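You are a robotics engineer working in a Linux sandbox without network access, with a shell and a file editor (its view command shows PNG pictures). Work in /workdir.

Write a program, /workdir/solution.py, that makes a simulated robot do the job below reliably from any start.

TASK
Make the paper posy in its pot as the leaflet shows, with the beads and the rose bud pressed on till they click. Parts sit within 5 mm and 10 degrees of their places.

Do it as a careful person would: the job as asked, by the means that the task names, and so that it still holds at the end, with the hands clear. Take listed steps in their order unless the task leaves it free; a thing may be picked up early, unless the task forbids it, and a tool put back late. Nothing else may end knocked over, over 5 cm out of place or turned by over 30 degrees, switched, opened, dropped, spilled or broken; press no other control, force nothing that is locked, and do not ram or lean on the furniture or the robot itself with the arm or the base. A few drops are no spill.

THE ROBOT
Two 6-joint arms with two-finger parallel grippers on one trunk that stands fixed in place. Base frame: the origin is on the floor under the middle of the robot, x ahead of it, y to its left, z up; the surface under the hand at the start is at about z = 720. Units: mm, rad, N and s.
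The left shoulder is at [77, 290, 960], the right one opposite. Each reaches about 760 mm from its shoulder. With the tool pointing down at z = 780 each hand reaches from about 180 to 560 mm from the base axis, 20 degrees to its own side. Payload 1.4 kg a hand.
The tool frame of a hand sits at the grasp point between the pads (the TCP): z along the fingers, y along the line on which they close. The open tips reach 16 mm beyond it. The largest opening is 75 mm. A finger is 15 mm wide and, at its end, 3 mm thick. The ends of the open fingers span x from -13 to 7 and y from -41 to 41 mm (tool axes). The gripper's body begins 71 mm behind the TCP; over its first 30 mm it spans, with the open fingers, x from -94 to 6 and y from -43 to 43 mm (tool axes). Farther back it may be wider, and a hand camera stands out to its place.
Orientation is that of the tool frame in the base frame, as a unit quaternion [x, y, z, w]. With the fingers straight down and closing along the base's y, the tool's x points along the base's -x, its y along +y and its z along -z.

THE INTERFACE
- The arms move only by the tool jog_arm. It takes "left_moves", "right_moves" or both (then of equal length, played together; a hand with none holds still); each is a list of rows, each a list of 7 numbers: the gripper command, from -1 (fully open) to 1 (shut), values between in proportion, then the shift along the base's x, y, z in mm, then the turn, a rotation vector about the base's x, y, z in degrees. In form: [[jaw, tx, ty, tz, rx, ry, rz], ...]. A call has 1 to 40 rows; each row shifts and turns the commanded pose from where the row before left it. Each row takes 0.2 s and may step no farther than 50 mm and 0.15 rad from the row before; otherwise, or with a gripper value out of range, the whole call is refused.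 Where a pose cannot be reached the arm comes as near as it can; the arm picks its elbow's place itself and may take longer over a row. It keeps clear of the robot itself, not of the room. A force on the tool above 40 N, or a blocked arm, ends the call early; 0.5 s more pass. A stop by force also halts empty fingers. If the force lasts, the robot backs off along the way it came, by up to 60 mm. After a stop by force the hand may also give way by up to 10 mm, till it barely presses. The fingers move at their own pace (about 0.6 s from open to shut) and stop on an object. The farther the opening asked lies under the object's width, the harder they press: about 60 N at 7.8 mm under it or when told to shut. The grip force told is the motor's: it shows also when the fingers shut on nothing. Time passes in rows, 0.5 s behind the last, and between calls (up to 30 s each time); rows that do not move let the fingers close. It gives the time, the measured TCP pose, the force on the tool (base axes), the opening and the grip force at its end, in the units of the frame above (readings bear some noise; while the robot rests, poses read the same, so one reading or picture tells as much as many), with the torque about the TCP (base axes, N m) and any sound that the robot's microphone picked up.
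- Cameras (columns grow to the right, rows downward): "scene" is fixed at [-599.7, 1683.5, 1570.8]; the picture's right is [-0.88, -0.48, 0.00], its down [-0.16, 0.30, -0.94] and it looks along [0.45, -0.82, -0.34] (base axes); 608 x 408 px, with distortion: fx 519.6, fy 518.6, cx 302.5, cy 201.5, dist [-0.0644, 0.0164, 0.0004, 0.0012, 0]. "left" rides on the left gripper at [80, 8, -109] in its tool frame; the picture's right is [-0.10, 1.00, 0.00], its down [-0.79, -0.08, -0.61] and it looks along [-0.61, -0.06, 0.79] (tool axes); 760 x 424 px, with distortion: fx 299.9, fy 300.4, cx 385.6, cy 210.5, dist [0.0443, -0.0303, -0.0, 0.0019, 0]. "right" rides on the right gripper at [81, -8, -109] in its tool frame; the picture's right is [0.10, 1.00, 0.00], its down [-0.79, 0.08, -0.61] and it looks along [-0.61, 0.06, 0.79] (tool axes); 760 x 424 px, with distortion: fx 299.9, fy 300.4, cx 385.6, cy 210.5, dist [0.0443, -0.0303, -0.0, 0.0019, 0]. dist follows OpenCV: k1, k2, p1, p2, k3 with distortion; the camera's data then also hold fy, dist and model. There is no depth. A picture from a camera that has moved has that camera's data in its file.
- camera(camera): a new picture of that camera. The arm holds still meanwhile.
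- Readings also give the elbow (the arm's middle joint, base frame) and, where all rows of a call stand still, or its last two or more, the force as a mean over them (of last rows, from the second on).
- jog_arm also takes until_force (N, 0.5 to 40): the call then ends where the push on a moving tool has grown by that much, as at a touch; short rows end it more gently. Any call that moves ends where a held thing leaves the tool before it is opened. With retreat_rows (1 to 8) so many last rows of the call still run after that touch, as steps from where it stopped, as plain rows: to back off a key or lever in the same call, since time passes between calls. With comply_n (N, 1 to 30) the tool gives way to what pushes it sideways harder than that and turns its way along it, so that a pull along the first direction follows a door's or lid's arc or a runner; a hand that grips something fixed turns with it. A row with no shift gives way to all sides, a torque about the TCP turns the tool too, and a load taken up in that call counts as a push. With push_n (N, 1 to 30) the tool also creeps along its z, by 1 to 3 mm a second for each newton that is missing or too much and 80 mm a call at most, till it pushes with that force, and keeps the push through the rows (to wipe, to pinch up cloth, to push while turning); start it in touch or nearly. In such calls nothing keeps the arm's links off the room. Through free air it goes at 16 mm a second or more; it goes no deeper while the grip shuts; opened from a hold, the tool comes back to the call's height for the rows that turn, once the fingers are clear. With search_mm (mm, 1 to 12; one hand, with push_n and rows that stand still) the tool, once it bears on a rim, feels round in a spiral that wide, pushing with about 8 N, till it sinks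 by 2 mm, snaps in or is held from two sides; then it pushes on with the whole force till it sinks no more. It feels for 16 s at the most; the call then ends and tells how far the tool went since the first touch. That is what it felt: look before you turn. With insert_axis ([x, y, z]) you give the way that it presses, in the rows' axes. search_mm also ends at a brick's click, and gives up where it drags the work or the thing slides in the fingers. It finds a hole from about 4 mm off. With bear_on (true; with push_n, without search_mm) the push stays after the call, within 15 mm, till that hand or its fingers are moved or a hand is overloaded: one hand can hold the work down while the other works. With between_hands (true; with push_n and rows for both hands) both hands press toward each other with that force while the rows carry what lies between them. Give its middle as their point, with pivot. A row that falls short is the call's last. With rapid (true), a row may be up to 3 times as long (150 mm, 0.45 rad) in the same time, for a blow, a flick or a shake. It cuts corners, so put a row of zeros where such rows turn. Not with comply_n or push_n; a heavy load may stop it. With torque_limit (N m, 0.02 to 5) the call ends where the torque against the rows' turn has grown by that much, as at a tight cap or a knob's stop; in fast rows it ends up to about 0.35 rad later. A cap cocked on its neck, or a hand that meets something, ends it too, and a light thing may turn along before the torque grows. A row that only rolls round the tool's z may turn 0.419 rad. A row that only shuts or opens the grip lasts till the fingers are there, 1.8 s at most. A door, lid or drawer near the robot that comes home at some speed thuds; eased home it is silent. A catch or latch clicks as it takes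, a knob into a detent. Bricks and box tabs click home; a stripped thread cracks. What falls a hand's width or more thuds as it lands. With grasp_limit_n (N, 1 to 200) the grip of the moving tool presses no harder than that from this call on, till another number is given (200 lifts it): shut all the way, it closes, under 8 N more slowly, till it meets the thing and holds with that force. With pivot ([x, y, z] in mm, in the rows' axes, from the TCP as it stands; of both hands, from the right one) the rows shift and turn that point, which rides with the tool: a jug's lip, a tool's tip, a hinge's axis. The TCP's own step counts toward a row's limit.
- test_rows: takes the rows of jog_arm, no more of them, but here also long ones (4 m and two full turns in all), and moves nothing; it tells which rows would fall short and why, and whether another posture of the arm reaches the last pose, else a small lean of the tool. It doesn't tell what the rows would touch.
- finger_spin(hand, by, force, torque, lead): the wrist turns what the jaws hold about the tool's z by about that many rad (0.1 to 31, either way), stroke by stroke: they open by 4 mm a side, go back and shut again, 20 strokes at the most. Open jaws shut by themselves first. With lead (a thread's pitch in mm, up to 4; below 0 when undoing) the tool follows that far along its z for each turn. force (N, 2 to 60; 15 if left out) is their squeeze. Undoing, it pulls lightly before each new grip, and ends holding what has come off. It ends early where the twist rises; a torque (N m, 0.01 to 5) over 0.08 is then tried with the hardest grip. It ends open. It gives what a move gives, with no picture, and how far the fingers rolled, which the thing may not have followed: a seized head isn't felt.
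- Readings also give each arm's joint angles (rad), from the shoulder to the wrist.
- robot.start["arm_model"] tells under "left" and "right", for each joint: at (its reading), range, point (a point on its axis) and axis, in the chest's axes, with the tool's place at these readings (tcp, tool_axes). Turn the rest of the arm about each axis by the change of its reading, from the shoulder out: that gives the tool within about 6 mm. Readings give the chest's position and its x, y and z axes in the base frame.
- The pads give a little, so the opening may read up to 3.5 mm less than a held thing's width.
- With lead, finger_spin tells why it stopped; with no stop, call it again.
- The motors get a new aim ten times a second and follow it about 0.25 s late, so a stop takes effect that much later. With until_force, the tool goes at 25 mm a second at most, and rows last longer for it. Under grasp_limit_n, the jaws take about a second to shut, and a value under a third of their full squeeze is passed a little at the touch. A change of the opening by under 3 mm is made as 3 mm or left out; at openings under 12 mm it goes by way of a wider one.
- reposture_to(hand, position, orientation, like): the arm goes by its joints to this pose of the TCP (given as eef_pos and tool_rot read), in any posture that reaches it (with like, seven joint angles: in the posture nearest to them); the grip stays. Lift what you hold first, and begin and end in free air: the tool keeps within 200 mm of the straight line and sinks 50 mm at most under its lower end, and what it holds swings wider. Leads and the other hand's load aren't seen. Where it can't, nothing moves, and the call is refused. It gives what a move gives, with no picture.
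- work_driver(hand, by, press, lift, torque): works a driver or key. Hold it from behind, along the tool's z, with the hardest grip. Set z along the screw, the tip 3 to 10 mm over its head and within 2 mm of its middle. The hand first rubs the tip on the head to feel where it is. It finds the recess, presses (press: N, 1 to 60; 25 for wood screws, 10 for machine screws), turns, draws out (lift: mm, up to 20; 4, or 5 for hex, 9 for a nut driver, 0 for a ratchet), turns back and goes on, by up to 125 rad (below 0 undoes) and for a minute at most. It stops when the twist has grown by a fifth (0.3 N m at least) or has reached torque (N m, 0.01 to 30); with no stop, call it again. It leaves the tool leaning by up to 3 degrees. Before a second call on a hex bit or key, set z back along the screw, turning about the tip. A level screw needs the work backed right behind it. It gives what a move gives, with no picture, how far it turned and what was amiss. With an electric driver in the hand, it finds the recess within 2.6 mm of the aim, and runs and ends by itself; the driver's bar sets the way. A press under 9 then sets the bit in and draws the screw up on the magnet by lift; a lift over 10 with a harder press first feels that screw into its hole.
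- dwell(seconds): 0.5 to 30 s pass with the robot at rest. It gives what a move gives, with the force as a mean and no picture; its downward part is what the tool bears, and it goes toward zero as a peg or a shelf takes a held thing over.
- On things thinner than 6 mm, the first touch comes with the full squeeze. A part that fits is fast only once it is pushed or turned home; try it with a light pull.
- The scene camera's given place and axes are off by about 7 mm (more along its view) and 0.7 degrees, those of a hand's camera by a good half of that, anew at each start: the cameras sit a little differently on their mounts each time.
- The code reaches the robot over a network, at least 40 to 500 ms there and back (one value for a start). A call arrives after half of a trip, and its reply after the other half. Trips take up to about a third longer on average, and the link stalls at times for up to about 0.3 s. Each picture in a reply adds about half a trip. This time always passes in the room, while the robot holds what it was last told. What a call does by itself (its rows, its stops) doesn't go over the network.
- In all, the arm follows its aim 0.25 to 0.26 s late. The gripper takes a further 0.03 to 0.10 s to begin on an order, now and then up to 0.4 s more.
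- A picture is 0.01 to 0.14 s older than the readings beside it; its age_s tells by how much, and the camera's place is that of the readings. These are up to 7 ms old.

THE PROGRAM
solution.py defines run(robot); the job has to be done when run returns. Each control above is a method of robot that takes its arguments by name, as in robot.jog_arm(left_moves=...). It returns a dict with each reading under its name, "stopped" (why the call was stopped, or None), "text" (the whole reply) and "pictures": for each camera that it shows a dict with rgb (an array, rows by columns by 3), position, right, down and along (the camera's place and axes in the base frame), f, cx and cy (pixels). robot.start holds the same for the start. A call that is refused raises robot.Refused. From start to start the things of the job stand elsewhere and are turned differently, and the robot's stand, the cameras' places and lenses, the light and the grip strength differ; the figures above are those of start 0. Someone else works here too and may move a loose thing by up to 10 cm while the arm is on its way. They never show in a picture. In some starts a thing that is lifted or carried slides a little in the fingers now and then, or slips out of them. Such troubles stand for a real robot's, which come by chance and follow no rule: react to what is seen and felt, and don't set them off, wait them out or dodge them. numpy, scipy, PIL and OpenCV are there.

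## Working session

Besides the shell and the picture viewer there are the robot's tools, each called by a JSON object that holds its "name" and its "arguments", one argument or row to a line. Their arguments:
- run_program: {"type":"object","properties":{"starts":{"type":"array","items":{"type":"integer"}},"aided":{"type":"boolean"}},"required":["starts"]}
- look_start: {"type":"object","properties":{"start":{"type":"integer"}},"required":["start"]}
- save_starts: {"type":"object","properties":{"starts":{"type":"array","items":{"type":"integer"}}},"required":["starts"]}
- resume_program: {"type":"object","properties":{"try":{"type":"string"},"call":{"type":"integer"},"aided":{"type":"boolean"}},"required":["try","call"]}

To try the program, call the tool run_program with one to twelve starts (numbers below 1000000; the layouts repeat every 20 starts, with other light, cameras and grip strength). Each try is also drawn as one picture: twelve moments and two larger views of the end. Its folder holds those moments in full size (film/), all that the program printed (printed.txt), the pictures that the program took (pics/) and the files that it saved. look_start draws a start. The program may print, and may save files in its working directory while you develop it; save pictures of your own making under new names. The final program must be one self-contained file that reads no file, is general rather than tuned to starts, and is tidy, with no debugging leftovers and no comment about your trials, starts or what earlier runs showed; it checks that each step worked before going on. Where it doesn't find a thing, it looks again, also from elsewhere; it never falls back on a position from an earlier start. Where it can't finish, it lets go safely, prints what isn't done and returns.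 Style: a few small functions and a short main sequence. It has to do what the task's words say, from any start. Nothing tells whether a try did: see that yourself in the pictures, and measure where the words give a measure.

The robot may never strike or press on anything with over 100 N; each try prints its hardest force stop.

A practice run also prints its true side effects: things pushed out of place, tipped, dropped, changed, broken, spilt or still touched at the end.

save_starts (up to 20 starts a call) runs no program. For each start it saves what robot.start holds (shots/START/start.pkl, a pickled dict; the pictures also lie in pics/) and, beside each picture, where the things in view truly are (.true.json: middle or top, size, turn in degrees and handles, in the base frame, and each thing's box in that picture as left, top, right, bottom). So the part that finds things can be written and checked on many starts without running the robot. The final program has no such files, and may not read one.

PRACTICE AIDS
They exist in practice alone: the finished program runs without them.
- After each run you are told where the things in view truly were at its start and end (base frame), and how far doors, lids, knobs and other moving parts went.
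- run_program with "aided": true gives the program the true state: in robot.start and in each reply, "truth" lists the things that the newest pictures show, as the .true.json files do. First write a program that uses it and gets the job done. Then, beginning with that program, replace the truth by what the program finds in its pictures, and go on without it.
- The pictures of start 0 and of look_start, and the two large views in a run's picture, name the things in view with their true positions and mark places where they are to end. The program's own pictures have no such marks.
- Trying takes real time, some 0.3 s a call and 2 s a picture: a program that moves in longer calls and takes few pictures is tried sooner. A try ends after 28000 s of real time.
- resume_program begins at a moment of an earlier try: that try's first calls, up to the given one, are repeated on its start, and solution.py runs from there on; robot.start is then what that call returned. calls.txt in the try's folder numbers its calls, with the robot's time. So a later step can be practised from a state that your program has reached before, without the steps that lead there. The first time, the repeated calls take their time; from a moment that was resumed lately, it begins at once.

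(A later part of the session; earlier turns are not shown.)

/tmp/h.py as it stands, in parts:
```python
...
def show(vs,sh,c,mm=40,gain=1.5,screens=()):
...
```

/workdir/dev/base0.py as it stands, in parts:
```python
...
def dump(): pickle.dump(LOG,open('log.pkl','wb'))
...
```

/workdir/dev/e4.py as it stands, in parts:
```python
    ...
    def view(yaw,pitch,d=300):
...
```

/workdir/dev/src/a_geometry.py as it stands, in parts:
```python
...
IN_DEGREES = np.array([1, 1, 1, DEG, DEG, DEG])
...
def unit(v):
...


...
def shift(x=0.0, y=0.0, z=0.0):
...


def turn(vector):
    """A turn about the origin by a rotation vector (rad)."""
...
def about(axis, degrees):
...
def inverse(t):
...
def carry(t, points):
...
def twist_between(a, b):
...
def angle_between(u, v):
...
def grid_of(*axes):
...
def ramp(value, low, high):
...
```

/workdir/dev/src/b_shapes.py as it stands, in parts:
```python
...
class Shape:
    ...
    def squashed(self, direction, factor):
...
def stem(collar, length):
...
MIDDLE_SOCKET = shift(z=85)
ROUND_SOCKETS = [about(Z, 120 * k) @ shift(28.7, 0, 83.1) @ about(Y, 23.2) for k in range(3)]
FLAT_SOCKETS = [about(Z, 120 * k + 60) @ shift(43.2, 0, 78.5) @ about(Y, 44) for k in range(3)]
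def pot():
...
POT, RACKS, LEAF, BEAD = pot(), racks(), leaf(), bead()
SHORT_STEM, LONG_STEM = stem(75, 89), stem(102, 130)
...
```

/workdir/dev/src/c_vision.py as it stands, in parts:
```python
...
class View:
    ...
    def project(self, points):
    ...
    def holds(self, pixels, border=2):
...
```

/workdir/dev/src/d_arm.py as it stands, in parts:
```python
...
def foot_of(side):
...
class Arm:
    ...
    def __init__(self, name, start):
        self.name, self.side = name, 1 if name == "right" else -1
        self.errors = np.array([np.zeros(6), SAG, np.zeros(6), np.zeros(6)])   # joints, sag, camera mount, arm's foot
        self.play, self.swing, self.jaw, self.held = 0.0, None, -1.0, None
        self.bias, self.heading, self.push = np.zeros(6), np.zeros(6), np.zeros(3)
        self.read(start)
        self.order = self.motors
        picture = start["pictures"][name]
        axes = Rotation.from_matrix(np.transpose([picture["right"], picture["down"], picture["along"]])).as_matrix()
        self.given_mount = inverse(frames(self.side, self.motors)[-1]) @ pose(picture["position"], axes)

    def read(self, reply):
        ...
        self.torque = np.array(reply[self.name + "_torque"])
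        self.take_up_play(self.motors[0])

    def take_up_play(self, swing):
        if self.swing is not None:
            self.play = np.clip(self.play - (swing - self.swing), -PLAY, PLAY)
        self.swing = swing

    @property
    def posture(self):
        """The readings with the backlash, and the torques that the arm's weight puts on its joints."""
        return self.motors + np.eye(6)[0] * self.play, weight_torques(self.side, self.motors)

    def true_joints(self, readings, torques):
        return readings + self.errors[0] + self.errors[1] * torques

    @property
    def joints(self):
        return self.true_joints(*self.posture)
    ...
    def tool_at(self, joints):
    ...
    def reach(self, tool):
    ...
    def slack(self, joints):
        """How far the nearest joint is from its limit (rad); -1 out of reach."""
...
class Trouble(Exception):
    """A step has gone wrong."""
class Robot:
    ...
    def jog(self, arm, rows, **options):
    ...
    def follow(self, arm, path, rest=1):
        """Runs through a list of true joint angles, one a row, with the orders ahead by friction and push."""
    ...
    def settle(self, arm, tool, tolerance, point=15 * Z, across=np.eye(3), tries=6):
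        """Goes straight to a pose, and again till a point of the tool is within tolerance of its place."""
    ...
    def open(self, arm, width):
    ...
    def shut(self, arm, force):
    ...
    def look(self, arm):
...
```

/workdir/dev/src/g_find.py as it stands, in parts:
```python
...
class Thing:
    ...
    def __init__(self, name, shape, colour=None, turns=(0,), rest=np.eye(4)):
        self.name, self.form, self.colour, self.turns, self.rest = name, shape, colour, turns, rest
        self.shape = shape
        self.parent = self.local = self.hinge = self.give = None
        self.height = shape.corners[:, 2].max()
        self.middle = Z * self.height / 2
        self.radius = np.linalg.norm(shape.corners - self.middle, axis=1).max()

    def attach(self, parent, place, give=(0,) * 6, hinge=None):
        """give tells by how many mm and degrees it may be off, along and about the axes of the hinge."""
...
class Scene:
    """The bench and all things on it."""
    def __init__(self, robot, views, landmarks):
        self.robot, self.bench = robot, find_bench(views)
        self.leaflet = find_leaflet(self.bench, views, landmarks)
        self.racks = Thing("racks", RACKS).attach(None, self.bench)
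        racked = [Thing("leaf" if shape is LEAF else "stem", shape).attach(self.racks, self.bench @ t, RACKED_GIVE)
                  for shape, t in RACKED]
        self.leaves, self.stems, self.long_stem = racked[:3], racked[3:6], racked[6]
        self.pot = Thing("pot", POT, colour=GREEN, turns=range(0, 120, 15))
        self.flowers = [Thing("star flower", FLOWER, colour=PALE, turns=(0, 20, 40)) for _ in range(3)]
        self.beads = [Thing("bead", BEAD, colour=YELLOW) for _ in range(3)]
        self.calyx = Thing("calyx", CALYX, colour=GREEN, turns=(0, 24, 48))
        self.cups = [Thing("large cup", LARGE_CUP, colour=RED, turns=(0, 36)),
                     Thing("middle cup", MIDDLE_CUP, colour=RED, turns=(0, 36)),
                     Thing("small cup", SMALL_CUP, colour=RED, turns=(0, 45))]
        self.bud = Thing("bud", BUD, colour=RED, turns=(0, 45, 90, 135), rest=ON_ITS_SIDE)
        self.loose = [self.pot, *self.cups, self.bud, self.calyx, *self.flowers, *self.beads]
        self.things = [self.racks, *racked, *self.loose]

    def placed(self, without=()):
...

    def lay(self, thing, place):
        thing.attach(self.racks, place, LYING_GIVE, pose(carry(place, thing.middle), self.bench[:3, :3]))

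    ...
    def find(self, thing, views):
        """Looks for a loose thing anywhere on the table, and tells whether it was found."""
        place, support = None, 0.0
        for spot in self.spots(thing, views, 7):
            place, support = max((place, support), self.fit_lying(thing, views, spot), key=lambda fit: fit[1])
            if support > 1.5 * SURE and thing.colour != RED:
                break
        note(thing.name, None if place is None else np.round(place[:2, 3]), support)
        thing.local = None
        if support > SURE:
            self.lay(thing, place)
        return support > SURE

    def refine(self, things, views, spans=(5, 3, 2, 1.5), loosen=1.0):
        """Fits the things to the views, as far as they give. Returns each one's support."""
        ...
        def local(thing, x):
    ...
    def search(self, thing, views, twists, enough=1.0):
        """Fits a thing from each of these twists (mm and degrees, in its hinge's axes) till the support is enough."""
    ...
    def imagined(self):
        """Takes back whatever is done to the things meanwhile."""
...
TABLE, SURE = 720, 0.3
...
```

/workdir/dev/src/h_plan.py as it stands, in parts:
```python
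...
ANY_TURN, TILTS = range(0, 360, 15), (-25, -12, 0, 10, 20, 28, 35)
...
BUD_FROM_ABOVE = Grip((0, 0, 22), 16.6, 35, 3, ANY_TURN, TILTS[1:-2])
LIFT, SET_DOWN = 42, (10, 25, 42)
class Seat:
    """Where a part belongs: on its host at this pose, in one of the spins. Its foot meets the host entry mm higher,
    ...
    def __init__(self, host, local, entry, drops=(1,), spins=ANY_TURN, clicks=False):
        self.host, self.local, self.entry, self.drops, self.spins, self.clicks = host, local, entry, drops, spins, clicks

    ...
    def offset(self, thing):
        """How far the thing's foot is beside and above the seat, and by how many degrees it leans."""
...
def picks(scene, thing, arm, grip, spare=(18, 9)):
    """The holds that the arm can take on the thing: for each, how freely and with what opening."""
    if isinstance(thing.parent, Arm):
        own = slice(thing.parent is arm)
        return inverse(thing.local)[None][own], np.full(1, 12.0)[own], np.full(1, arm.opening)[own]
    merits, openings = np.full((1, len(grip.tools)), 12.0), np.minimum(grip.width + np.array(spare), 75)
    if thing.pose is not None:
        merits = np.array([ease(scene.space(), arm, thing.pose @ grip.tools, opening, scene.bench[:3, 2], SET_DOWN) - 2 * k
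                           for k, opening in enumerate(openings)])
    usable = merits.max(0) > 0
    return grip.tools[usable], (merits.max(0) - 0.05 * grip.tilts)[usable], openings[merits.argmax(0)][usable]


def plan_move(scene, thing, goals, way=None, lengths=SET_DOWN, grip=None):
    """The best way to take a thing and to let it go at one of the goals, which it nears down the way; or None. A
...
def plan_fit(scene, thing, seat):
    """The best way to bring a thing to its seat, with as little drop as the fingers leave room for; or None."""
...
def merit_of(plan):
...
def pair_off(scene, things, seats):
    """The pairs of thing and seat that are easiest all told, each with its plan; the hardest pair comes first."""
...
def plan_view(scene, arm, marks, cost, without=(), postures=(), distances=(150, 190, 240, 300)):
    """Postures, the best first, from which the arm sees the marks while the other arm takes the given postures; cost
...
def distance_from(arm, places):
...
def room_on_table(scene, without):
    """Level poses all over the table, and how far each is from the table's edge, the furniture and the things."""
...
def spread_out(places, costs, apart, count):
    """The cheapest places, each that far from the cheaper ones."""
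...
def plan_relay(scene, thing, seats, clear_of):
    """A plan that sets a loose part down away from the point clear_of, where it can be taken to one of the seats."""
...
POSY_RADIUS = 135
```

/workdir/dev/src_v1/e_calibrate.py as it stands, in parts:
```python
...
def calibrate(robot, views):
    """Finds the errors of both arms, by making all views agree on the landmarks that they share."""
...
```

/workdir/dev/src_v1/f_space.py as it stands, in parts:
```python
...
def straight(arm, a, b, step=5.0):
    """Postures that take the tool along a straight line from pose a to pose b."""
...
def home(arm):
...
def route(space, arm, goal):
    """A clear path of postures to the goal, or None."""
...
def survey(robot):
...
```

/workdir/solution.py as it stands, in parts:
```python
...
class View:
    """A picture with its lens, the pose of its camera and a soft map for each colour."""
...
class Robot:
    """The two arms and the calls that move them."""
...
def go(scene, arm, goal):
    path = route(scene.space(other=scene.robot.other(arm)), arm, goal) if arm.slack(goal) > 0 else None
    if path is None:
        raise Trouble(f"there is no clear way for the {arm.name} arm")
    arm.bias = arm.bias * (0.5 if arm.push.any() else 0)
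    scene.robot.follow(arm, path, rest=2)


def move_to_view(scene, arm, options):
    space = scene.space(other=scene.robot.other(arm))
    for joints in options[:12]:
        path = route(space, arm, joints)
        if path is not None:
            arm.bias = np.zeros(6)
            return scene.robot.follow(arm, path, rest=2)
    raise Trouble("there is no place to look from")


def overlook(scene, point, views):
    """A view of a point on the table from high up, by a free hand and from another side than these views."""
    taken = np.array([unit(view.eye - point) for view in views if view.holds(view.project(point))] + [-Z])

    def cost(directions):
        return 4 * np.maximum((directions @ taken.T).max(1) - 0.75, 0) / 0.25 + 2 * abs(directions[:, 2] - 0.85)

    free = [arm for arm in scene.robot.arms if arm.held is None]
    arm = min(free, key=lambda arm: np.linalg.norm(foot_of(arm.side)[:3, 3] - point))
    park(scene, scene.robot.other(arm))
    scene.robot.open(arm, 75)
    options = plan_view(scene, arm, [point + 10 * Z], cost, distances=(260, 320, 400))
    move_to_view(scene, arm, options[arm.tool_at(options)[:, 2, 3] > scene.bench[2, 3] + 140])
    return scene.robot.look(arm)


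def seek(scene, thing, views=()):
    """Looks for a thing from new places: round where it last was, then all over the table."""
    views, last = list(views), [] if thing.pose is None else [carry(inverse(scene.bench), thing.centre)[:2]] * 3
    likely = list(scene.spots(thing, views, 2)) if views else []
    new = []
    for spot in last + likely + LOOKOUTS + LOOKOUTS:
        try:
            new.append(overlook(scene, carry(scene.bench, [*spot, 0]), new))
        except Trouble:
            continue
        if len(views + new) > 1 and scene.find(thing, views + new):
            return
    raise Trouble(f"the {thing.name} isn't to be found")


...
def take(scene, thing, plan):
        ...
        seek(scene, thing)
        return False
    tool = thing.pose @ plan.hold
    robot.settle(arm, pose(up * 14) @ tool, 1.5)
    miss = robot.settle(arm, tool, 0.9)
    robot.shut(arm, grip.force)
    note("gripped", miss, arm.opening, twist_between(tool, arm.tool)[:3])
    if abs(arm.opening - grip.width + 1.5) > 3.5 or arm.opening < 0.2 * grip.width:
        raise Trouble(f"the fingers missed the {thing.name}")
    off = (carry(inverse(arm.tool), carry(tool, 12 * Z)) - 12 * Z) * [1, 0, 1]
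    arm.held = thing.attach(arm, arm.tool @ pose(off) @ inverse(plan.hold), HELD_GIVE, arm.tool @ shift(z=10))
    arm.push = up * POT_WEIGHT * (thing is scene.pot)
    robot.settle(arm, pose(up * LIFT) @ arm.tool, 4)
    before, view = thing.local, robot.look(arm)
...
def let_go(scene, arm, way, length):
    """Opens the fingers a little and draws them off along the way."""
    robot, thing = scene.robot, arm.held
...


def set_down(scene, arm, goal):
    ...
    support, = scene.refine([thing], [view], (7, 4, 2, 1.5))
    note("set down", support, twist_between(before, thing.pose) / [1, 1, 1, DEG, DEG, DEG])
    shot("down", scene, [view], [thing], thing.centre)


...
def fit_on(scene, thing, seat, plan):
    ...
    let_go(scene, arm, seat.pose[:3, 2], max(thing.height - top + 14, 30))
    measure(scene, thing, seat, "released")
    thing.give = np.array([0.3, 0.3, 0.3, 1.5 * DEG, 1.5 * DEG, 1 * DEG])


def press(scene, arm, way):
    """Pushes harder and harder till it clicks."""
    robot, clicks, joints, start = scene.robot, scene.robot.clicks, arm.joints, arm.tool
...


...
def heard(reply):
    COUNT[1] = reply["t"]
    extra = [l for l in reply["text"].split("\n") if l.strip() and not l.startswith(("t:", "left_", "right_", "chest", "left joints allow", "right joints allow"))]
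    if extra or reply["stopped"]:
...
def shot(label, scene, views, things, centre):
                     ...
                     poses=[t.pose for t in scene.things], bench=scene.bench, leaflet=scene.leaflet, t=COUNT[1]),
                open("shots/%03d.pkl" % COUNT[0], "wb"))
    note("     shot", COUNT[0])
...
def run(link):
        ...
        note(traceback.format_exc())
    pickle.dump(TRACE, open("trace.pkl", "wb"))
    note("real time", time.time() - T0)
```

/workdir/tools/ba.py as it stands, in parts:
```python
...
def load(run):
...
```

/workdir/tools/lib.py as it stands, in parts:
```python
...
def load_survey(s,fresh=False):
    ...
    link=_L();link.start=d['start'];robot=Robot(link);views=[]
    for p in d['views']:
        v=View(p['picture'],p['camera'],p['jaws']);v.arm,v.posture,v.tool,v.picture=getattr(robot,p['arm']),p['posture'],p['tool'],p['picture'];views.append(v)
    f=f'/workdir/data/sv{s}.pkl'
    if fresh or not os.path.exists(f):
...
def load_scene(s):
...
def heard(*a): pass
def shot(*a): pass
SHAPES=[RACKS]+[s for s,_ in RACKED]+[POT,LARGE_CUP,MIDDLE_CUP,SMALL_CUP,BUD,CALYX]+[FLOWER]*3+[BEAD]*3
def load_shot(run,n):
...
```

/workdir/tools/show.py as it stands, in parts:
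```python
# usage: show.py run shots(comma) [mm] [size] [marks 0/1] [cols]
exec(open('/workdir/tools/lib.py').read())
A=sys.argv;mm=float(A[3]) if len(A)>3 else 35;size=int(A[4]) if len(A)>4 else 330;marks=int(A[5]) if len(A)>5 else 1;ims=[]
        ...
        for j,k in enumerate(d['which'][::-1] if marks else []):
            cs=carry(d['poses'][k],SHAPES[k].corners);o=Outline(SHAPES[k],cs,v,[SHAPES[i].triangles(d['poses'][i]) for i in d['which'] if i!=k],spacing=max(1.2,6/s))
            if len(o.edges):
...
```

```bash
cd /workdir && python3 - <<'E'
def sub(f,a,b,n=1):
    s=open(f).read();assert a in s,(f,a);open(f,'w').write(s.replace(a,b) if n==0 else s.replace(a,b,n))
f='dev/src/h_plan.py'
sub(f,"opening, scene.bench[:3, 2], SET_DOWN) - 2 * k","opening, scene.way_to(thing), SET_DOWN) - 2 * k")
f='dev/src/g_find.py'
sub(f,'''    def lay(self, thing, place):''','''    def way_to(self, thing):
        """The direction from which a thing is taken."""
        return (self.bench if thing.parent is self.racks else thing.pose)[:3, 2]

    def lay(self, thing, place):''')
sub(f,"self.parent = self.local = self.hinge = self.give = None","self.parent = self.local = self.hinge = self.give = self.last = None")
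sub(f,'''    @property
    def pose(self):
        """None''','''    def lose(self):
        self.last, self.local, self.shape = self.last if self.pose is None else self.pose, None, self.form

    @property
    def pose(self):
        """None''')
sub(f,'''        place, support = None, 0.0
        for spot in''','''        place, support = None, 0.0
        thing.lose()
        for spot in''')
sub(f,'''        thing.local = None
        if support > SURE:
            self.lay(thing, place)
''','''        if support > SURE and thing is self.pot and thing.last is not None:
            place = max((place @ about(Z, angle) for angle in (0, 120, 240)), key=lambda t: t[:3, 0] @ thing.last[:3, 0])
        if support > SURE:
            self.lay(thing, place)
''')
E
cat > dev/src/i_work.py <<'E'


# ---------------------------------------------------------------- going and looking

def go(scene, arm, goal):
    path = route(scene.space(other=scene.robot.other(arm)), arm, goal) if arm.slack(goal) > 0 else None
    if path is None:
        raise Trouble(f"there is no clear way for the {arm.name} arm")
    arm.bias = arm.bias * (0.5 if arm.push.any() else 0)
    scene.robot.follow(arm, path, rest=2)


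def park(scene, arm):
    if abs(arm.joints - home(arm)).max() > 0.1:
        go(scene, arm, home(arm))


def move_to_view(scene, arm, options):
    space = scene.space(other=scene.robot.other(arm))
    for joints in options[:12]:
        path = route(space, arm, joints)
        if path is not None:
            arm.bias = np.zeros(6)
            return scene.robot.follow(arm, path, rest=2)
    raise Trouble("there is no place to look from")


def overlook(scene, point, views):
    """A view of a point on the table from high up, by a free hand and from another side than these views."""
    taken = np.array([unit(view.eye - point) for view in views if view.holds(view.project(point))] + [-Z])

    def cost(directions):
        return 4 * np.maximum((directions @ taken.T).max(1) - 0.75, 0) / 0.25 + 2 * abs(directions[:, 2] - 0.85)

    arm = min((arm for arm in scene.robot.arms if arm.held is None), key=lambda arm: distance_from(arm, point))
    park(scene, scene.robot.other(arm))
    scene.robot.open(arm, 75)
    options = plan_view(scene, arm, [point + 10 * Z], cost, distances=(260, 330, 420))
    lowest = scene.bench[2, 3] + (100 if scene.pot.pose is not None else 240)
    move_to_view(scene, arm, options[arm.tool_at(options)[:, 2, 3] > lowest])
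    return scene.robot.look(arm)


def seek(scene, thing, views=()):
    """Looks for a thing from new places: round where it last was, then all over the table."""
    if thing not in scene.loose:
        raise Trouble(f"a {thing.name} has gone from its place")
    views, new = list(views), []
    spots = list(scene.spots(thing, views, 2)) if views else [(inverse(scene.bench) @ thing.last)[:2, 3]] * 3
    for spot in spots + LOOKOUTS + LOOKOUTS:
        try:
            new.append(overlook(scene, carry(scene.bench, [*spot, 0]), new))
        except Trouble:
            continue
        if len(views + new) > 1 and scene.find(thing, views + new):
            shot("found", scene, new[-2:], [thing], thing.centre)
            return
    raise Trouble(f"the {thing.name} isn't to be found")


LOOKOUTS = [(70, -300), (-130, -300), (70, 0), (70, 250), (-130, 220), (-130, -40), (190, -310), (190, 300)]


def confirm(scene, thing, views, twists, label=""):
    """Fits the thing to the views; it counts as lost if they don't show it near where it should be."""
    before = thing.pose
    support = scene.search(thing, views, np.array(twists), 0.4)
    note(label, thing.name, support, twist_between(before, thing.pose) / IN_DEGREES)
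    shot(label, scene, views, [thing], thing.centre)
    if support < 0.2:
        if not isinstance(thing.parent, Arm):
            thing.lose()
        raise Trouble(f"the {thing.name} isn't where it should be")


def offsets(*ranges):
    """All twists with these values (mm and degrees), the smallest first."""
    twists = grid_of(*ranges).reshape(-1, 6)
    return twists[np.argsort(np.linalg.norm(twists, axis=1))]


STILL = (0,)
SHIFTS = offsets((-6, 0, 6), (-6, 0, 6), STILL, STILL, STILL, STILL)
SLIDES = offsets((-7, 0, 7), STILL, (-6, 0, 6), STILL, (-12, 0, 12), STILL)
HEIGHTS = offsets(STILL, STILL, (0, 4, 8, 13), STILL, STILL, STILL)


# ---------------------------------------------------------------- taking and setting down

HELD_GIVE, SOFT_GIVE = (1.2, 0.3, 1.2, 1, 4, 1), (1.2, 0.6, 1.2, 3, 4, 4)
SEATED_GIVE = (0.3, 0.3, 0.4, 1.5, 1.5, 2)
POT_WEIGHT = 7


def grips(arm, grip):
    """Whether the fingers stand as far apart as the part is wide."""
    return max(0.3 * grip.width, grip.width - (0.45 * grip.width if grip.soft else 4.5)) < arm.opening < grip.width + 2.5


def take(scene, thing, plan):
    """Grips the thing after a close look at it."""
    robot, arm, way = scene.robot, plan.arm, scene.way_to(thing)
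    park(scene, robot.other(arm))
    robot.open(arm, plan.opening)
    go(scene, arm, arm.reach(pose(way * LIFT) @ thing.pose @ plan.hold))
    confirm(scene, thing, [robot.look(arm)], SHIFTS, "seen")
    robot.settle(arm, pose(way * 14) @ thing.pose @ plan.hold, 1.5)
    confirm(scene, thing, [robot.look(arm)], SHIFTS, "close")
    tool = thing.pose @ plan.hold
    miss = robot.settle(arm, tool, 0.9)
    robot.shut(arm, plan.grip.force)
    note("gripped", miss, arm.opening, twist_between(tool, arm.tool)[:3])
    if not grips(arm, plan.grip):
        raise Trouble(f"the fingers missed the {thing.name}")
    off = (carry(inverse(arm.tool), carry(tool, 12 * Z)) - 12 * Z) * [1, 0, 1]
    thing.attach(arm, arm.tool @ pose(off) @ inverse(plan.hold), SOFT_GIVE if plan.grip.soft else HELD_GIVE, arm.tool @ shift(z=10))
    arm.held, arm.grip = thing, plan.grip
    if plan.grip.soft:
        thing.shape = thing.form.squashed(plan.hold[:3, 1], min((arm.opening + 0.3) / plan.grip.width, 1))


def lift(scene, arm, height=LIFT):
    up = scene.bench[:3, 2]
    arm.push = up * POT_WEIGHT * (arm.held is scene.pot)
    scene.robot.settle(arm, pose(up * height) @ arm.tool, 4)
    note("lifted", arm.opening)
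    if arm.held.form is not LEAF:
        confirm(scene, arm.held, [scene.robot.look(arm)], SLIDES, "lifted")


def let_go(scene, arm, way, length):
    """Opens the fingers a little and draws them off along the way."""
    arm.held.shape, arm.held = arm.held.form, None
    scene.robot.open(arm, min(arm.grip.width + 5, 75))
    scene.robot.follow(arm, straight(arm, arm.tool, pose(way * length) @ arm.tool), rest=2)


def set_down(scene, arm, goal):
    robot, thing, up = scene.robot, arm.held, scene.bench[:3, 2]
    go(scene, arm, arm.reach(pose(up * LIFT) @ goal @ inverse(thing.local)))
    confirm(scene, thing, [robot.look(arm)], SLIDES, "carried")
    tool = goal @ inverse(thing.local)
    robot.settle(arm, pose(up * 5) @ tool, 2)
    if arm.push.any():
        robot.follow(arm, straight(arm, arm.tool, tool, 2))
        arm.push, arm.bias = np.zeros(3), np.zeros(6)
    robot.settle(arm, tool, 1.5, tries=2)
    scene.lay(thing, goal)
    let_go(scene, arm, up, LIFT)
    confirm(scene, thing, [robot.look(arm)], SHIFTS, "set down")


def fetch(scene, thing, plan):
    if plan.arm.held is not thing:
        take(scene, thing, plan)
        lift(scene, plan.arm)


def shift_to(scene, thing, plan):
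    if plan is None:
        raise Trouble(f"there is no way to move the {thing.name}")
    note("===== move", thing.name, plan.arm.name, plan.merit, plan.goal[:2, 3])
    fetch(scene, thing, plan)
    set_down(scene, plan.arm, plan.goal)


# ---------------------------------------------------------------- fitting

class Fitting:
    """One hand brings a part to its seat while the other one's camera watches from the side."""

    def __init__(self, scene, thing, seat, plan):
        self.scene, self.robot, self.thing, self.seat, self.arm = scene, scene.robot, thing, seat, plan.arm
        goal = inverse(seat.pose) @ plan.goal
        self.drop, self.spin = goal[2, 3], pose(axes=goal[:3, :3])

    @property
    def axis(self):
        return self.seat.pose[:3, 2]

    @property
    def height(self):
        return self.seat.offset(self.thing)[1]

    def tool_for(self, height, x=0.0, y=0.0):
        return self.seat.pose @ shift(x, y, height) @ self.spin @ inverse(self.thing.local)

    def watch(self):
        scene, seat, other = self.scene, self.seat, self.robot.other(self.arm)
        tools = np.array([self.tool_for(height) for height in (seat.entry, self.drop, self.drop + 45)])
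        mouth = carry(seat.pose, seat.entry * Z)
        own = unit(np.cross(self.axis, (tools[0] @ self.arm.mount)[:3, 3] - mouth))

        def cost(directions):
            return 4 * abs(directions @ self.axis - 0.3) + 1.5 * (1 - abs(directions @ own))

        self.robot.open(other, 75)
        marks = [mouth + self.axis, mouth + 6 * self.axis]
        move_to_view(scene, other, plan_view(scene, other, marks, cost, [self.thing, *self.hosts()], self.arm.reach(tools)))
        confirm(scene, scene.pot, [self.robot.look(other)], SHIFTS, "watch")

    def hosts(self):
        """The pot, and the stem with what is on it."""
        host = self.seat.host
        on_it = [thing for thing in self.scene.placed([self.thing]) if thing.parent is host is not self.scene.pot]
        return list(dict.fromkeys([self.scene.pot, host, *on_it]))

    def measure(self, twists, label=""):
        scene, thing, seat = self.scene, self.thing, self.seat
        views = [self.robot.look(arm) for arm in self.robot.arms]
        scene.search(thing, views, twists[:1] if len(twists) < 5 else twists, 0.4)
        scene.search(thing, views, twists if len(twists) < 5 else offsets(STILL, STILL, (-4, 0, 4), STILL, STILL, STILL))
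        things = [*self.hosts(), thing]
        supports = scene.refine(things, views)
        note(label, np.round(supports, 2), (inverse(seat.pose) @ thing.pose)[:3, 3] - seat.entry * Z, "lean", seat.offset(thing)[2],
             "pot", scene.pot.pose[:2, 3], "in hand", twist_between(self.first, thing.local) / IN_DEGREES if thing.parent is self.arm else "")
        shot(label, scene, views, things, carry(seat.pose, seat.entry * Z))
        if supports[0] < 0.15:
            scene.pot.lose()
        if min(supports[0], supports[-1]) < 0.15:
            raise Trouble(f"the pot or the {thing.name} isn't where it should be")

    def hover(self, height, tolerance):
        across = np.diag([1, 1, 0.3]) @ self.seat.pose[:3, :3].T
        return self.robot.settle(self.arm, self.tool_for(height), tolerance, self.thing.local[:3, 3], across)

    def advance(self):
        """Goes on by a step so short that it presses only lightly where it is blocked."""
        goal = self.tool_for(max(min(self.height, self.seat.entry) - 3, self.drop))
        self.robot.follow(self.arm, straight(self.arm, self.arm.tool, goal, 1.5))
        note("  advanced", (inverse(self.seat.pose) @ self.thing.pose)[:3, 3] - self.seat.entry * Z, self.arm.force)

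    def feed(self):
        """Feeds the part in; where it bears on the rim, it is rubbed round on it."""
        self.advance()
        for radius in (0.9, 1.6):
            if self.height < self.seat.entry - 1.4:
                break
            angles = np.arange(16) * np.pi / 4
            ring = radius * np.minimum(np.sin(angles / 4) * 2, 1) * np.array([np.cos(angles), np.sin(angles)])
            self.arm.push = -2.5 * self.axis
            self.robot.follow(self.arm, self.arm.reach(np.array([self.tool_for(self.seat.entry - 1, *xy) for xy in ring.T])))
            self.arm.push = np.zeros(3)
            note("  rubbed", (inverse(self.seat.pose) @ self.thing.pose)[:3, 3] - self.seat.entry * Z, self.arm.force)
            self.advance()
        if self.height < self.seat.entry - 1.4:
            self.advance()

    def enter(self):
        entry = self.seat.entry
        self.watch()
        self.first = self.thing.local
        go(self.scene, self.arm, self.arm.reach(self.tool_for(entry + 20)))
        self.measure(SLIDES, "above")
        for _ in range(8):
            self.hover(entry + 3, 0.8)
            self.measure(SLIDES, "near")
            note("  hover", self.hover(entry + 1.5, 0.45))
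            self.feed()
            self.measure(SLIDES, "fed")
            aside, height, _ = self.seat.offset(self.thing)
            if height < entry - 2 and aside < 2:
                return
            self.hover(entry + 6, 2)
        raise Trouble(f"the {self.thing.name} doesn't go in")

    def lower(self):
        self.robot.settle(self.arm, self.tool_for(self.drop), 1.5, self.thing.local[:3, 3], self.axis[None], 2)
        note("down", (inverse(self.seat.pose) @ self.thing.pose)[:3, 3], self.arm.force)

    def press(self):
        """Pushes harder and harder till it clicks."""
        robot, arm, clicks = self.robot, self.arm, self.robot.clicks
        joints = arm.reach(self.tool_for(0))
        for force in range(3, 37, 3):
            arm.push = -self.axis * force
            robot.follow(arm, [joints], rest=2)
            note("press", force, self.seat.pose[:3, :3].T @ arm.force, (inverse(self.seat.pose) @ self.thing.pose)[:3, 3], robot.clicks - clicks)
            if robot.clicks > clicks:
                self.seat.clicked = True
                break
        arm.push = np.zeros(3)
        robot.follow(arm, [joints], rest=2)

    def leave(self):
        scene, thing, seat = self.scene, self.thing, self.seat
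        fingertips = carry(inverse(seat.pose), carry(self.arm.tool, 15 * Z))[2]
        thing.attach(seat.host, seat.pose @ self.spin, (0.6, 0.6, 3, 3, 3, 10))
        let_go(scene, self.arm, self.axis, max(self.drop + thing.height - fingertips + 14, 30))
        self.measure(HEIGHTS, "released")
        if thing.form in (SHORT_STEM, LONG_STEM):
            thing.local = thing.local @ inverse(self.spin)
        thing.attach(seat.host, thing.pose, SEATED_GIVE)


def fit_on(scene, thing, seat, plan):
    note("===== fit", thing.name, plan.arm.name, plan.merit, "tilt", angle_between(plan.hold[:3, 2], -Z), "drop", (inverse(seat.pose) @ plan.goal)[2, 3])
    fetch(scene, thing, plan)
    fitting = Fitting(scene, thing, seat, plan)
    fitting.enter()
    fitting.lower()
    if thing.form is BEAD:
        fitting.press()
    fitting.leave()


def push_home(scene, thing, seat):
    """Takes hold of a part that is on its way in already, and brings it home."""
    spin = pose(axes=(inverse(seat.pose) @ thing.pose)[:3, :3])
    goals = seat.goals(0 if seat.clicks else seat.drops[-1] / 2)
    goal = max(goals, key=lambda goal: goal[:3, 0] @ thing.pose[:3, 0])
    plan = plan_move(scene, thing, goal[None], seat.pose[:3, 2], (8, 20), BUD_FROM_ABOVE if thing is scene.bud else None)
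    if plan is None:
        raise Trouble(f"there is no way to push the {thing.name} home")
    note("===== push home", thing.name, plan.arm.name, plan.merit)
    take(scene, thing, plan)
    fitting = Fitting(scene, thing, seat, plan)
    fitting.watch()
    fitting.press() if seat.clicks else fitting.lower()
    fitting.leave()
E
cat > dev/src/j_job.py <<'E'


# ---------------------------------------------------------------- the job

def steps_of(scene):
    """The leaflet's steps in their order: for each, the parts and their seats."""
    def socket(mouth, spins=ANY_TURN):
        return Seat(scene.pot, mouth @ shift(z=-22), 22, spins=spins)

    def pin(stem, height, drops, **more):
        return Seat(stem, shift(z=height), stem.height - height, drops, **more)

    rose = zip([scene.calyx, *scene.cups], (102, 105.5, 109.5, 113.5), ((2, 5, 8), (2, 5, 8), (4, 7, 10, 13), (4, 7, 9, 11)))
    return [(scene.leaves, [socket(mouth, (0, 180)) for mouth in FLAT_SOCKETS]),
            (scene.stems, [socket(mouth) for mouth in ROUND_SOCKETS]),
            (scene.flowers, [pin(stem, 75, (1.5, 3, 5), spins=range(0, 360, 60)) for stem in scene.stems]),
            (scene.beads, [pin(stem, 80, (1,), clicks=True) for stem in scene.stems]),
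            ([scene.long_stem], [socket(MIDDLE_SOCKET)]),
            *[([thing], [pin(scene.long_stem, height, drops)]) for thing, height, drops in rose],
            ([scene.bud], [pin(scene.long_stem, 117.5, (5, 7, 9), clicks=True)])]


def rehearse(scene, steps):
    """Seats the parts in thought, and tells whether the hands can do that."""
    for things, seats in steps:
        loose = things[0] in scene.loose
        for thing, seat, plan in [(*pair, None) for pair in zip(things, seats)] if loose else pair_off(scene, things, seats):
            if loose:
                thing.lose()
                plan = plan_fit(scene, thing, seat)
            note("    rehearse", thing.name, merit_of(plan), plan and plan.arm.name)
            if merit_of(plan) < 9:
                return False
            thing.attach(seat.host, seat.pose)
    return True


def choose_pot_places(scene, steps):
    """Where the pot is to stand for the leaves and for the other steps: near the robot, with its sockets in reach."""
    places, room = room_on_table(scene, scene.loose)
    spots, right, left = places[:, :3, 3], *scene.robot.arms
    crowd = sum(1 - ramp(np.linalg.norm((spots - thing.centre)[:, :2], axis=1), 90, 130) for thing in scene.loose[1:])
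    costs = abs(distance_from(right, spots) - 380) + np.maximum(distance_from(left, spots) - 520, 0) + 20 * crowd
    costs += 2 * np.maximum(370 - spots[:, 0], 0) - np.minimum(room, 100)
    for place in spread_out(places, np.where(room > 65, costs, np.inf), 25, 20):
        outward = inverse(scene.bench)[:3, :3] @ (place - foot_of(1))[:3, 3]
        first = place @ turn(Z * np.arctan2(outward[1], outward[0]))
        note("  pot place", first[:2, 3])
        with scene.imagined():
            for thing in scene.loose:
                thing.lose()
            scene.lay(scene.pot, first)
            if rehearse(scene, steps[:1]):
                scene.lay(scene.pot, first @ about(Z, 60))
                if rehearse(scene, steps[1:4]):
                    return first, first @ about(Z, 60)
    raise Trouble("there is no place for the pot")


def recover(scene):
    """After trouble: notes what has slipped from the fingers, and draws the hands back."""
    robot = scene.robot
    for arm in robot.arms:
        thing = arm.held
        robot.jog(arm, [[arm.jaw, 0, 0, 0, 0, 0, 0]] * 5)
        if thing is not None and not grips(arm, arm.grip):
            thing.lose()
            arm.held = None
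        if arm.held is not scene.pot:
            arm.push = np.zeros(3)
        if arm.held is None and arm.jaw > 0.99:
            robot.open(arm, min(arm.opening + 14, 75))
        if abs(arm.joints - home(arm)).max() > 0.1:
            back = arm.tool @ shift(z=-30) if arm.held is None else arm.tool @ pose(30 * arm.held.local[:3, 2])
            path = straight(arm, arm.tool, back)
            robot.follow(arm, [arm.joints, *path[arm.slack(path) > 0]])


def persist(scene, things, action):
    """Repeats an action till it tells that its work is done, finding first what is lost."""
    for _ in range(TRIES):
        try:
            for thing in [scene.pot, *things]:
                if thing.pose is None:
                    seek(scene, thing)
            if action():
                return
        except Trouble as trouble:
            note("TROUBLE", trouble)
            with contextlib.suppress(Trouble):
                recover(scene)
    raise Trouble(f"the {things[0].name} isn't done after {TRIES} tries")


TRIES = 9


def place_pot(scene, place):
    """Stands the pot at the place, after moving the parts that lie in its way or would be shut in by the posy."""
    spot = place[:3, 3]

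    def make_room(thing):
        if np.linalg.norm((thing.centre - spot)[:2]) < POSY_RADIUS - 20 or isinstance(thing.parent, Arm):
            shift_to(scene, thing, plan_relay(scene, thing, (), spot))
            return False
        return True

    def move():
        goals = np.array([place @ about(Z, angle) for angle in (0, 120, 240)])
        twist = min((twist_between(scene.pot.pose, goal) / IN_DEGREES for goal in goals), key=np.linalg.norm)
        if np.linalg.norm(twist) < 15 and scene.pot.parent is scene.racks:
            return True
        shift_to(scene, scene.pot, plan_move(scene, scene.pot, goals))

    for thing in scene.loose[1:]:
        persist(scene, [thing], functools.partial(make_room, thing))
    persist(scene, [scene.pot], move)


def seated(thing, seat):
    if thing.parent is not seat.host or thing.pose is None:
        return False
    aside, height, lean = seat.offset(thing)
    return aside < 3 and abs(height) < 3 and lean < 8 and seat.clicked == seat.clicks


def seat_part(scene, thing, seat):
    """Does the next thing that brings the part to its seat, and tells whether it is there."""
    if thing.parent is seat.host:
        push_home(scene, thing, seat)
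    elif (plan := plan_fit(scene, thing, seat)) is not None and (plan.merit > 8 or thing not in scene.loose):
        fit_on(scene, thing, seat, plan)
    elif thing in scene.loose:
        shift_to(scene, thing, plan_relay(scene, thing, [seat], scene.pot.centre))
    else:
        raise Trouble(f"there is no way to fit the {thing.name}")
    return seated(thing, seat)


def do_step(scene, things, seats):
    while left := [thing for thing in things if not any(seated(thing, seat) for seat in seats)]:
        checkpoint(scene)
        persist(scene, left, lambda: True)
        free = [seat for seat in seats if not any(seated(thing, seat) for thing in things)]
        thing, seat, _ = pair_off(scene, left, free)[0]
        persist(scene, [thing], functools.partial(seat_part, scene, thing, seat))


def look_round(robot):
    """Calibrates the arms and finds everything."""
    views = survey(robot)
    scene = Scene(robot, views, calibrate(robot, views))
    for thing in [thing for thing in scene.loose if not scene.find(thing, views)]:
        seek(scene, thing, views)
    return scene


def make_posy(scene):
    steps = scene.steps
    if not hasattr(scene, "places"):
        scene.places, scene.stage = choose_pot_places(scene, steps), 0
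    for number, (things, seats) in enumerate(steps):
        if number < scene.stage:
            continue
        scene.stage = number
        if number < 2 and not any(thing.parent is scene.pot for thing in things):
            checkpoint(scene)
            place_pot(scene, scene.places[number])
        do_step(scene, things, seats)
    for arm in scene.robot.arms:
        park(scene, arm)
E
sed -i 's/self.host, self.local, self.entry, self.drops, self.spins, self.clicks = host, local, entry, drops, spins, clicks/&\n        self.clicked = False/' dev/src/h_plan.py
sed -i 's/self.play, self.swing, self.jaw, self.held = 0.0, None, -1.0, None/self.play, self.swing, self.jaw, self.held, self.grip = 0.0, None, -1.0, None, None/' dev/src/d_arm.py
cat > /tmp/p6.py <<'E'
exec(open('/workdir/tools/lib.py').read())
for s in map(int,sys.argv[1:]):
    n=note;note=lambda *a:0;robot,views,sc=load_scene(s);out=[]
    note=lambda *a:out.append(' '.join(str(np.round(x) if isinstance(x,(float,np.ndarray)) else x)[:12] for x in a[1:]))
    sc.loose=[t for t in sc.loose if t.pose is not None or t.lose() or sc.lay(t,sc.bench@shift(0,-380)) or 1]
    t=time.time();steps=steps_of(sc)
    try: a,b=choose_pot_places(sc,steps)
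    except Trouble as e: print(s,e,out);continue
    print(s,round(time.time()-t),' | '.join(out).replace('star flower','fl').replace('right','r').replace('left','l').replace('.0',''),'relays',[t.name for t in sc.loose[1:] if np.linalg.norm((t.centre-a[:3,3])[:2])<115],flush=True)
E
export OMP_NUM_THREADS=1 OPENBLAS_NUM_THREADS=1; (python3 /tmp/p6.py 0 1 2 3 4 5 > /tmp/o1 2>&1 & python3 /tmp/p6.py 6 7 8 9 10 13 > /tmp/o2 2>&1; wait); cat /tmp/o1 /tmp/o2 | cut -c1-700
```

```text
0 5 [371. -60.] | leaf 12 r | leaf 15 r | leaf 17 r | stem 17 r | stem 17 l | stem 19 l | fl 18 r | fl 19 l | fl 19 r | bead 16 r | bead 17 l | bead 17 r relays ['large cup', 'bead']
1 4 [370. -73.] | leaf 12 r | leaf 15 r | leaf 17 r | stem 17 r | stem 17 l | stem 19 l | fl 18 r | fl 19 r | fl 19 l | bead 16 r | bead 17 r | bead 17 l relays ['calyx', 'bead']
2 3 [381. -96.] | leaf 14 r | leaf 15 r | leaf 16 r | stem 17 r | stem 17 l | stem 17 l | fl 18 r | fl 19 l | fl 19 r | bead 16 r | bead 17 l | bead 17 r relays ['large cup']
3 5 [ 381. -102. | leaf 14 r | leaf 15 r | leaf 16 r | stem 17 r | stem 17 l | stem 19 l | fl 18 r | fl 19 r | fl 19 l | bead 16 r | bead 17 r | bead 17 l relays ['large cup', 'small cup']
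4 3 [ 386. -101. | leaf 13 r | leaf 15 r | leaf 17 r | stem 17 r | stem 17 l | stem 17 l | fl 18 r | fl 19 l | fl 19 r | bead 16 r | bead 17 l | bead 17 r relays ['large cup', 'bead']
5 3 [ 389. -100. | leaf 13 r | leaf 15 r | leaf 17 r | stem 17 r | stem 17 l | stem 17 l | fl 18 r | fl 19 l | fl 19 r | bead 16 r | bead 17 l | bead 17 r relays ['star flower']
6 4 [367. -71.] | leaf 13 r | leaf 15 r | leaf 17 r | stem 17 r | stem 17 l | stem 19 l | fl 18 r | fl 19 l | fl 19 r | bead 16 r | bead 17 l | bead 17 r relays ['middle cup', 'small cup', 'star flower']
7 4 [380. -95.] | leaf 14 l | leaf 14 r | leaf 16 r | stem 16 r | stem 17 l | stem 19 l | fl 17 r | fl 19 l | fl 19 r | bead 16 r | bead 17 l | bead 17 r relays ['star flower', 'star flower']
8 4 [383. -98.] | leaf -50 None | [374. -68.] | leaf 14 l | leaf 15 r | leaf 17 r | stem 16 r | stem 17 l | stem 19 l | fl 18 r | fl 19 l | fl 19 r | bead 16 r | bead 17 l | bead 17 r relays ['middle cup']
9 3 [ 386. -100. | leaf 14 r | leaf 15 r | leaf 17 r | stem 17 r | stem 17 l | stem 17 l | fl 18 r | fl 19 l | fl 19 r | bead 16 r | bead 17 l | bead 17 r relays ['star flower']
10 4 [374. -90.] | leaf 14 r | leaf 15 r | leaf 17 r | stem 17 r | stem 17 l | stem 19 l | fl 18 r | fl 19 r | fl 19 l | bead 16 r | bead 17 r | bead 17 l relays ['calyx', 'star flower', 'star flower', 'bead']
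13 4 [376. -88.] | leaf 14 r | leaf 15 r | leaf 17 r | stem 17 r | stem 17 l | stem 18 l | fl 18 r | fl 19 r | fl 19 l | bead 16 r | bead 17 r | bead 17 l relays ['large cup', 'middle cup']
```

```bash
cd /workdir && cat > dev/debug.py <<'E'


# ---- development only
import pickle, time, os, traceback, glob, resource
LOG = open("log.txt", "w")
TRACE, COUNT, T0, CALLS = [], [0, 0.0], time.time(), [0]
np.set_printoptions(precision=2, suppress=True, linewidth=200)
def note(*a):
    print("%4d" % COUNT[1], *[np.round(x, 2) if isinstance(x, (float, np.floating)) else x for x in a], file=LOG, flush=True)
def heard(reply):
    COUNT[1] = reply["t"]
    extra = [l for l in reply["text"].split("\n") if l.strip() and not l.startswith(("t:", "left_", "right_", "chest", "left joints allow", "right joints allow"))]
    if extra or reply["stopped"]:
        note("  HEARD", reply["stopped"], extra)
def trace(arm, goal):
    TRACE.append(dict(t=COUNT[1], arm=arm.name, goal=np.array(goal), order=arm.order.copy(), motors=arm.motors.copy(), joints=arm.joints, play=arm.play,
                      heading=arm.heading.copy(), bias=arm.bias.copy(), force=arm.force, torque=arm.torque, push=arm.push.copy(), opening=arm.opening))
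def packed(view):
    import cv2
    pic = dict(view.picture); pic["rgb"] = cv2.imencode(".png", pic["rgb"], [cv2.IMWRITE_PNG_COMPRESSION, 1])[1]
    return dict(arm=view.arm.name, picture=pic, posture=view.posture, camera=view.camera, tool=view.tool, jaws=view.jaws, other_hand=view.other_hand)
def shot(label, scene, views, things, centre):
    os.makedirs("shots", exist_ok=True)
    COUNT[0] += 1
    pickle.dump(dict(label=label, views=[packed(v) for v in views], which=[scene.things.index(t) for t in things], centre=centre,
                     poses=[t.pose for t in scene.things], corners=[None if t.shape is t.form else t.shape.corners for t in scene.things],
                     local=[t.local for t in scene.things], hinge=[t.hinge for t in scene.things], give=[t.give for t in scene.things],
                     parent=[None if t.parent is None else t.parent.name if isinstance(t.parent, Arm) else scene.things.index(t.parent) for t in scene.things],
                     tools={a.name: a.tool for a in scene.robot.arms}, bench=scene.bench, leaflet=scene.leaflet, t=COUNT[1]),
                open("shots/%03d.pkl" % COUNT[0], "wb"))
    print("[%d]" % COUNT[0], file=LOG, end="")
class Counting:
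    def __init__(self, link):
        self.link, self.start = link, link.start
    def __getattr__(self, name):
        def call(**k):
            CALLS[0] += 1
            return getattr(self.link, name)(**k)
        return call
def _named():
    return {id(v): k for k, v in globals().items() if isinstance(v, (Shape, type, Grip))}
class Saver(pickle.Pickler):
    names = None
    def persistent_id(self, obj):
        return "link" if isinstance(obj, Counting) else self.names.get(id(obj)) if isinstance(obj, (Shape, type, Grip)) else None
def checkpoint(scene):
    r = scene.robot
    r.jog(r.right, [[r.right.jaw, 0, 0, 0, 0, 0, 0]])
    os.makedirs("ckpt", exist_ok=True)
    with open("ckpt/%.2f_%d.pkl" % (COUNT[1], CALLS[0]), "wb") as f:
        s = Saver(f); s.names = _named(); s.dump((scene, CALLS[0]))
    note("##### checkpoint call", CALLS[0], "real", round(time.time() - T0), "cpu", round(time.process_time()))
def restore(link):
    name = open("/workdir/dev/resume.txt").read().strip()
    class Loader(pickle.Unpickler):
        def persistent_load(self, key):
            return link if key == "link" else globals()[key]
    scene, CALLS[0] = Loader(open(name, "rb")).load()
    for arm in scene.robot.arms:
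        was = arm.motors
        arm.read(link.start)
        note("resumed", name, link.start["t"], (arm.motors - was) * 1000)
    clicked = [[s.clicked for s in seats] for _, seats in scene.steps]
    scene.steps = steps_of(scene)
    for flags, (_, seats) in zip(clicked, scene.steps):
        for flag, seat in zip(flags, seats):
            seat.clicked = flag
    return scene
def run(link):
    link = Counting(link)
    try:
        if link.start["t"] > 0:
            scene = restore(link)
        else:
            scene = look_round(Robot(link))
            scene.steps = steps_of(scene)
        make_posy(scene)
        note("DONE")
    except Exception:
        note(traceback.format_exc())
    pickle.dump(TRACE, open("trace.pkl", "wb"))
    note("real time", time.time() - T0, "cpu", time.process_time(), "MB", resource.getrusage(0).ru_maxrss // 1000)
E
cat > tools/build.sh <<'E'
#!/bin/bash
# build.sh [run call]  -> dev solution; with arguments also sets the checkpoint to resume from
cd /workdir; cat dev/src/*.py dev/debug.py $EXTRA > solution.py; python3 -m py_compile solution.py
if [ -n "$1" ]; then ls /workdir/runs/$1/ckpt/*_$2.pkl | tee dev/resume.txt; fi
E
chmod +x tools/build.sh; tools/build.sh
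python3 - <<'E'
def sub(f,a,b,n=1):
    s=open(f).read();assert a in s,(f,a);open(f,'w').write(s.replace(a,b))
sub('/workdir/tools/lib.py',"    for p in d['views']:\n        v=View(p['picture'],p['camera'],p['jaws']);v.other_hand","    for p in d['views']:\n        if p['picture']['rgb'].ndim<3: p['picture']['rgb']=cv2.imdecode(p['picture']['rgb'],1)\n        v=View(p['picture'],p['camera'],p['jaws']);v.other_hand")
sub('/workdir/tools/lib.py',"def shot(*a): pass","def shot(*a): pass\ndef checkpoint(*a): pass")
sub('/workdir/tools/show.py',"cs=carry(d['poses'][k],SHAPES[k].corners);","cs=carry(d['poses'][k],SHAPES[k].corners if d.get('corners',[None]*30)[k] is None else d['corners'][k]);")
E
df -h /workdir | tail -1
```

```text
/dev/vda        252G  3.4G   78G   5% /
```

{"name": "run_program", "arguments": {
  "starts": [0,1]
}}

```text
start 0: the program ran to its end; ended at 329 s after 155 calls; force stops 0; side effects: none; picture: runs/015_start0/film.png
truly, at the start (base frame, mm): posy pot middle [518.0, -77.0, 763.0], turned 86.0 degrees; paper leaf middle [489.0, -257.0, 782.0], turned 0.0 degrees; paper leaf middle [489.0, -323.0, 782.0], turned 0.0 degrees; paper leaf middle [489.0, -389.0, 782.0], turned 0.0 degrees; short stem middle [490.0, 152.0, 770.0], turned -90.0 degrees; star flower middle [358.0, -331.0, 728.0], turned 110.0 degrees; short stem middle [490.0, 102.0, 770.0], turned -90.0 degrees; star flower middle [328.0, -483.0, 728.0], turned 117.0 degrees; short stem middle [490.0, 52.0, 770.0], turned -90.0 degrees; star flower middle [477.0, -464.0, 728.0], turned 164.0 degrees; long stem middle [490.0, 2.0, 791.0], turned -90.0 degrees; rose calyx middle [613.0, 180.0, 725.0], turned 120.0 degrees; large petal cup middle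 [365.0, -86.0, 733.0], turned -58.0 degrees; middle petal cup middle [346.0, 134.0, 733.0], turned -97.0 degrees; small petal cup middle [524.0, -186.0, 732.0], turned 71.0 degrees; yellow bead middle [382.0, -198.0, 727.0], turned 45.0 degrees
truly, at the end (base frame, mm): posy pot middle [375.0, -61.0, 763.0], turned 67.0 degrees; paper leaf middle [489.0, -257.0, 782.0], turned 0.0 degrees; paper leaf middle [489.0, -323.0, 782.0], turned 0.0 degrees; paper leaf middle [489.0, -389.0, 782.0], turned 0.0 degrees; short stem middle [490.0, 152.0, 770.0], turned -90.0 degrees; star flower middle [358.0, -331.0, 728.0], turned 110.0 degrees; short stem middle [490.0, 102.0, 770.0], turned -90.0 degrees; star flower middle [328.0, -483.0, 728.0], turned 117.0 degrees; short stem middle [490.0, 52.0, 770.0], turned -90.0 degrees; star flower middle [477.0, -464.0, 728.0], turned 164.0 degrees; long stem middle [490.0, 2.0, 791.0], turned -90.0 degrees; rose calyx middle [613.0, 180.0, 725.0], turned 120.0 degrees; large petal cup middle [408.0, -263.0, 733.0], turned -48.0 degrees; middle petal cup middle [346.0, 134.0, 733.0], turned -97.0 degrees; small petal cup middle [524.0, -186.0, 732.0], turned 71.0 degrees; yellow bead middle [382.0, -198.0, 727.0], turned 45.0 degrees

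start 1: the program ran to its end; ended at 292 s after 149 calls; force stops 0; side effects: none; picture: runs/015_start1/film.png
truly, at the start (base frame, mm): posy pot middle [503.0, -161.0, 763.0], turned -106.0 degrees; paper leaf middle [489.0, -257.0, 782.0], turned 0.0 degrees; paper leaf middle [489.0, -323.0, 782.0], turned 0.0 degrees; paper leaf middle [489.0, -389.0, 782.0], turned 0.0 degrees; short stem middle [490.0, 152.0, 770.0], turned -90.0 degrees; star flower middle [582.0, -470.0, 728.0], turned 18.0 degrees; short stem middle [490.0, 102.0, 770.0], turned -90.0 degrees; star flower middle [413.0, -474.0, 728.0], turned -55.0 degrees; short stem middle [490.0, 52.0, 770.0], turned -90.0 degrees; star flower middle [322.0, -341.0, 728.0], turned 169.0 degrees; long stem middle [490.0, 2.0, 791.0], turned -90.0 degrees; rose calyx middle [311.0, -73.0, 725.0], turned 13.0 degrees; large petal cup middle [349.0, 65.0, 733.0], turned -153.0 degrees; middle petal cup middle [303.0, 167.0, 733.0], turned -138.0 degrees; small petal cup middle [430.0, -260.0, 732.0], turned 157.0 degrees; yellow bead middle [321.0, -169.0, 727.0], turned 144.0 degrees
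truly, at the end (base frame, mm): posy pot middle [388.0, -69.0, 763.0], turned -173.0 degrees; paper leaf middle [489.0, -257.0, 782.0], turned 0.0 degrees; paper leaf middle [489.0, -323.0, 782.0], turned 0.0 degrees; paper leaf middle [489.0, -389.0, 782.0], turned 0.0 degrees; short stem middle [490.0, 152.0, 770.0], turned -90.0 degrees; star flower middle [582.0, -470.0, 728.0], turned 18.0 degrees; short stem middle [490.0, 102.0, 770.0], turned -90.0 degrees; star flower middle [413.0, -474.0, 728.0], turned -55.0 degrees; short stem middle [490.0, 52.0, 770.0], turned -90.0 degrees; star flower middle [322.0, -341.0, 728.0], turned 169.0 degrees; long stem middle [490.0, 2.0, 791.0], turned -90.0 degrees; rose calyx middle [402.0, -382.0, 725.0], turned -120.0 degrees; large petal cup middle [349.0, 65.0, 733.0], turned -153.0 degrees; middle petal cup middle [303.0, 167.0, 733.0], turned -138.0 degrees; small petal cup middle [430.0, -260.0, 732.0], turned 157.0 degrees; yellow bead middle [321.0, -169.0, 727.0], turned 144.0 degrees
```

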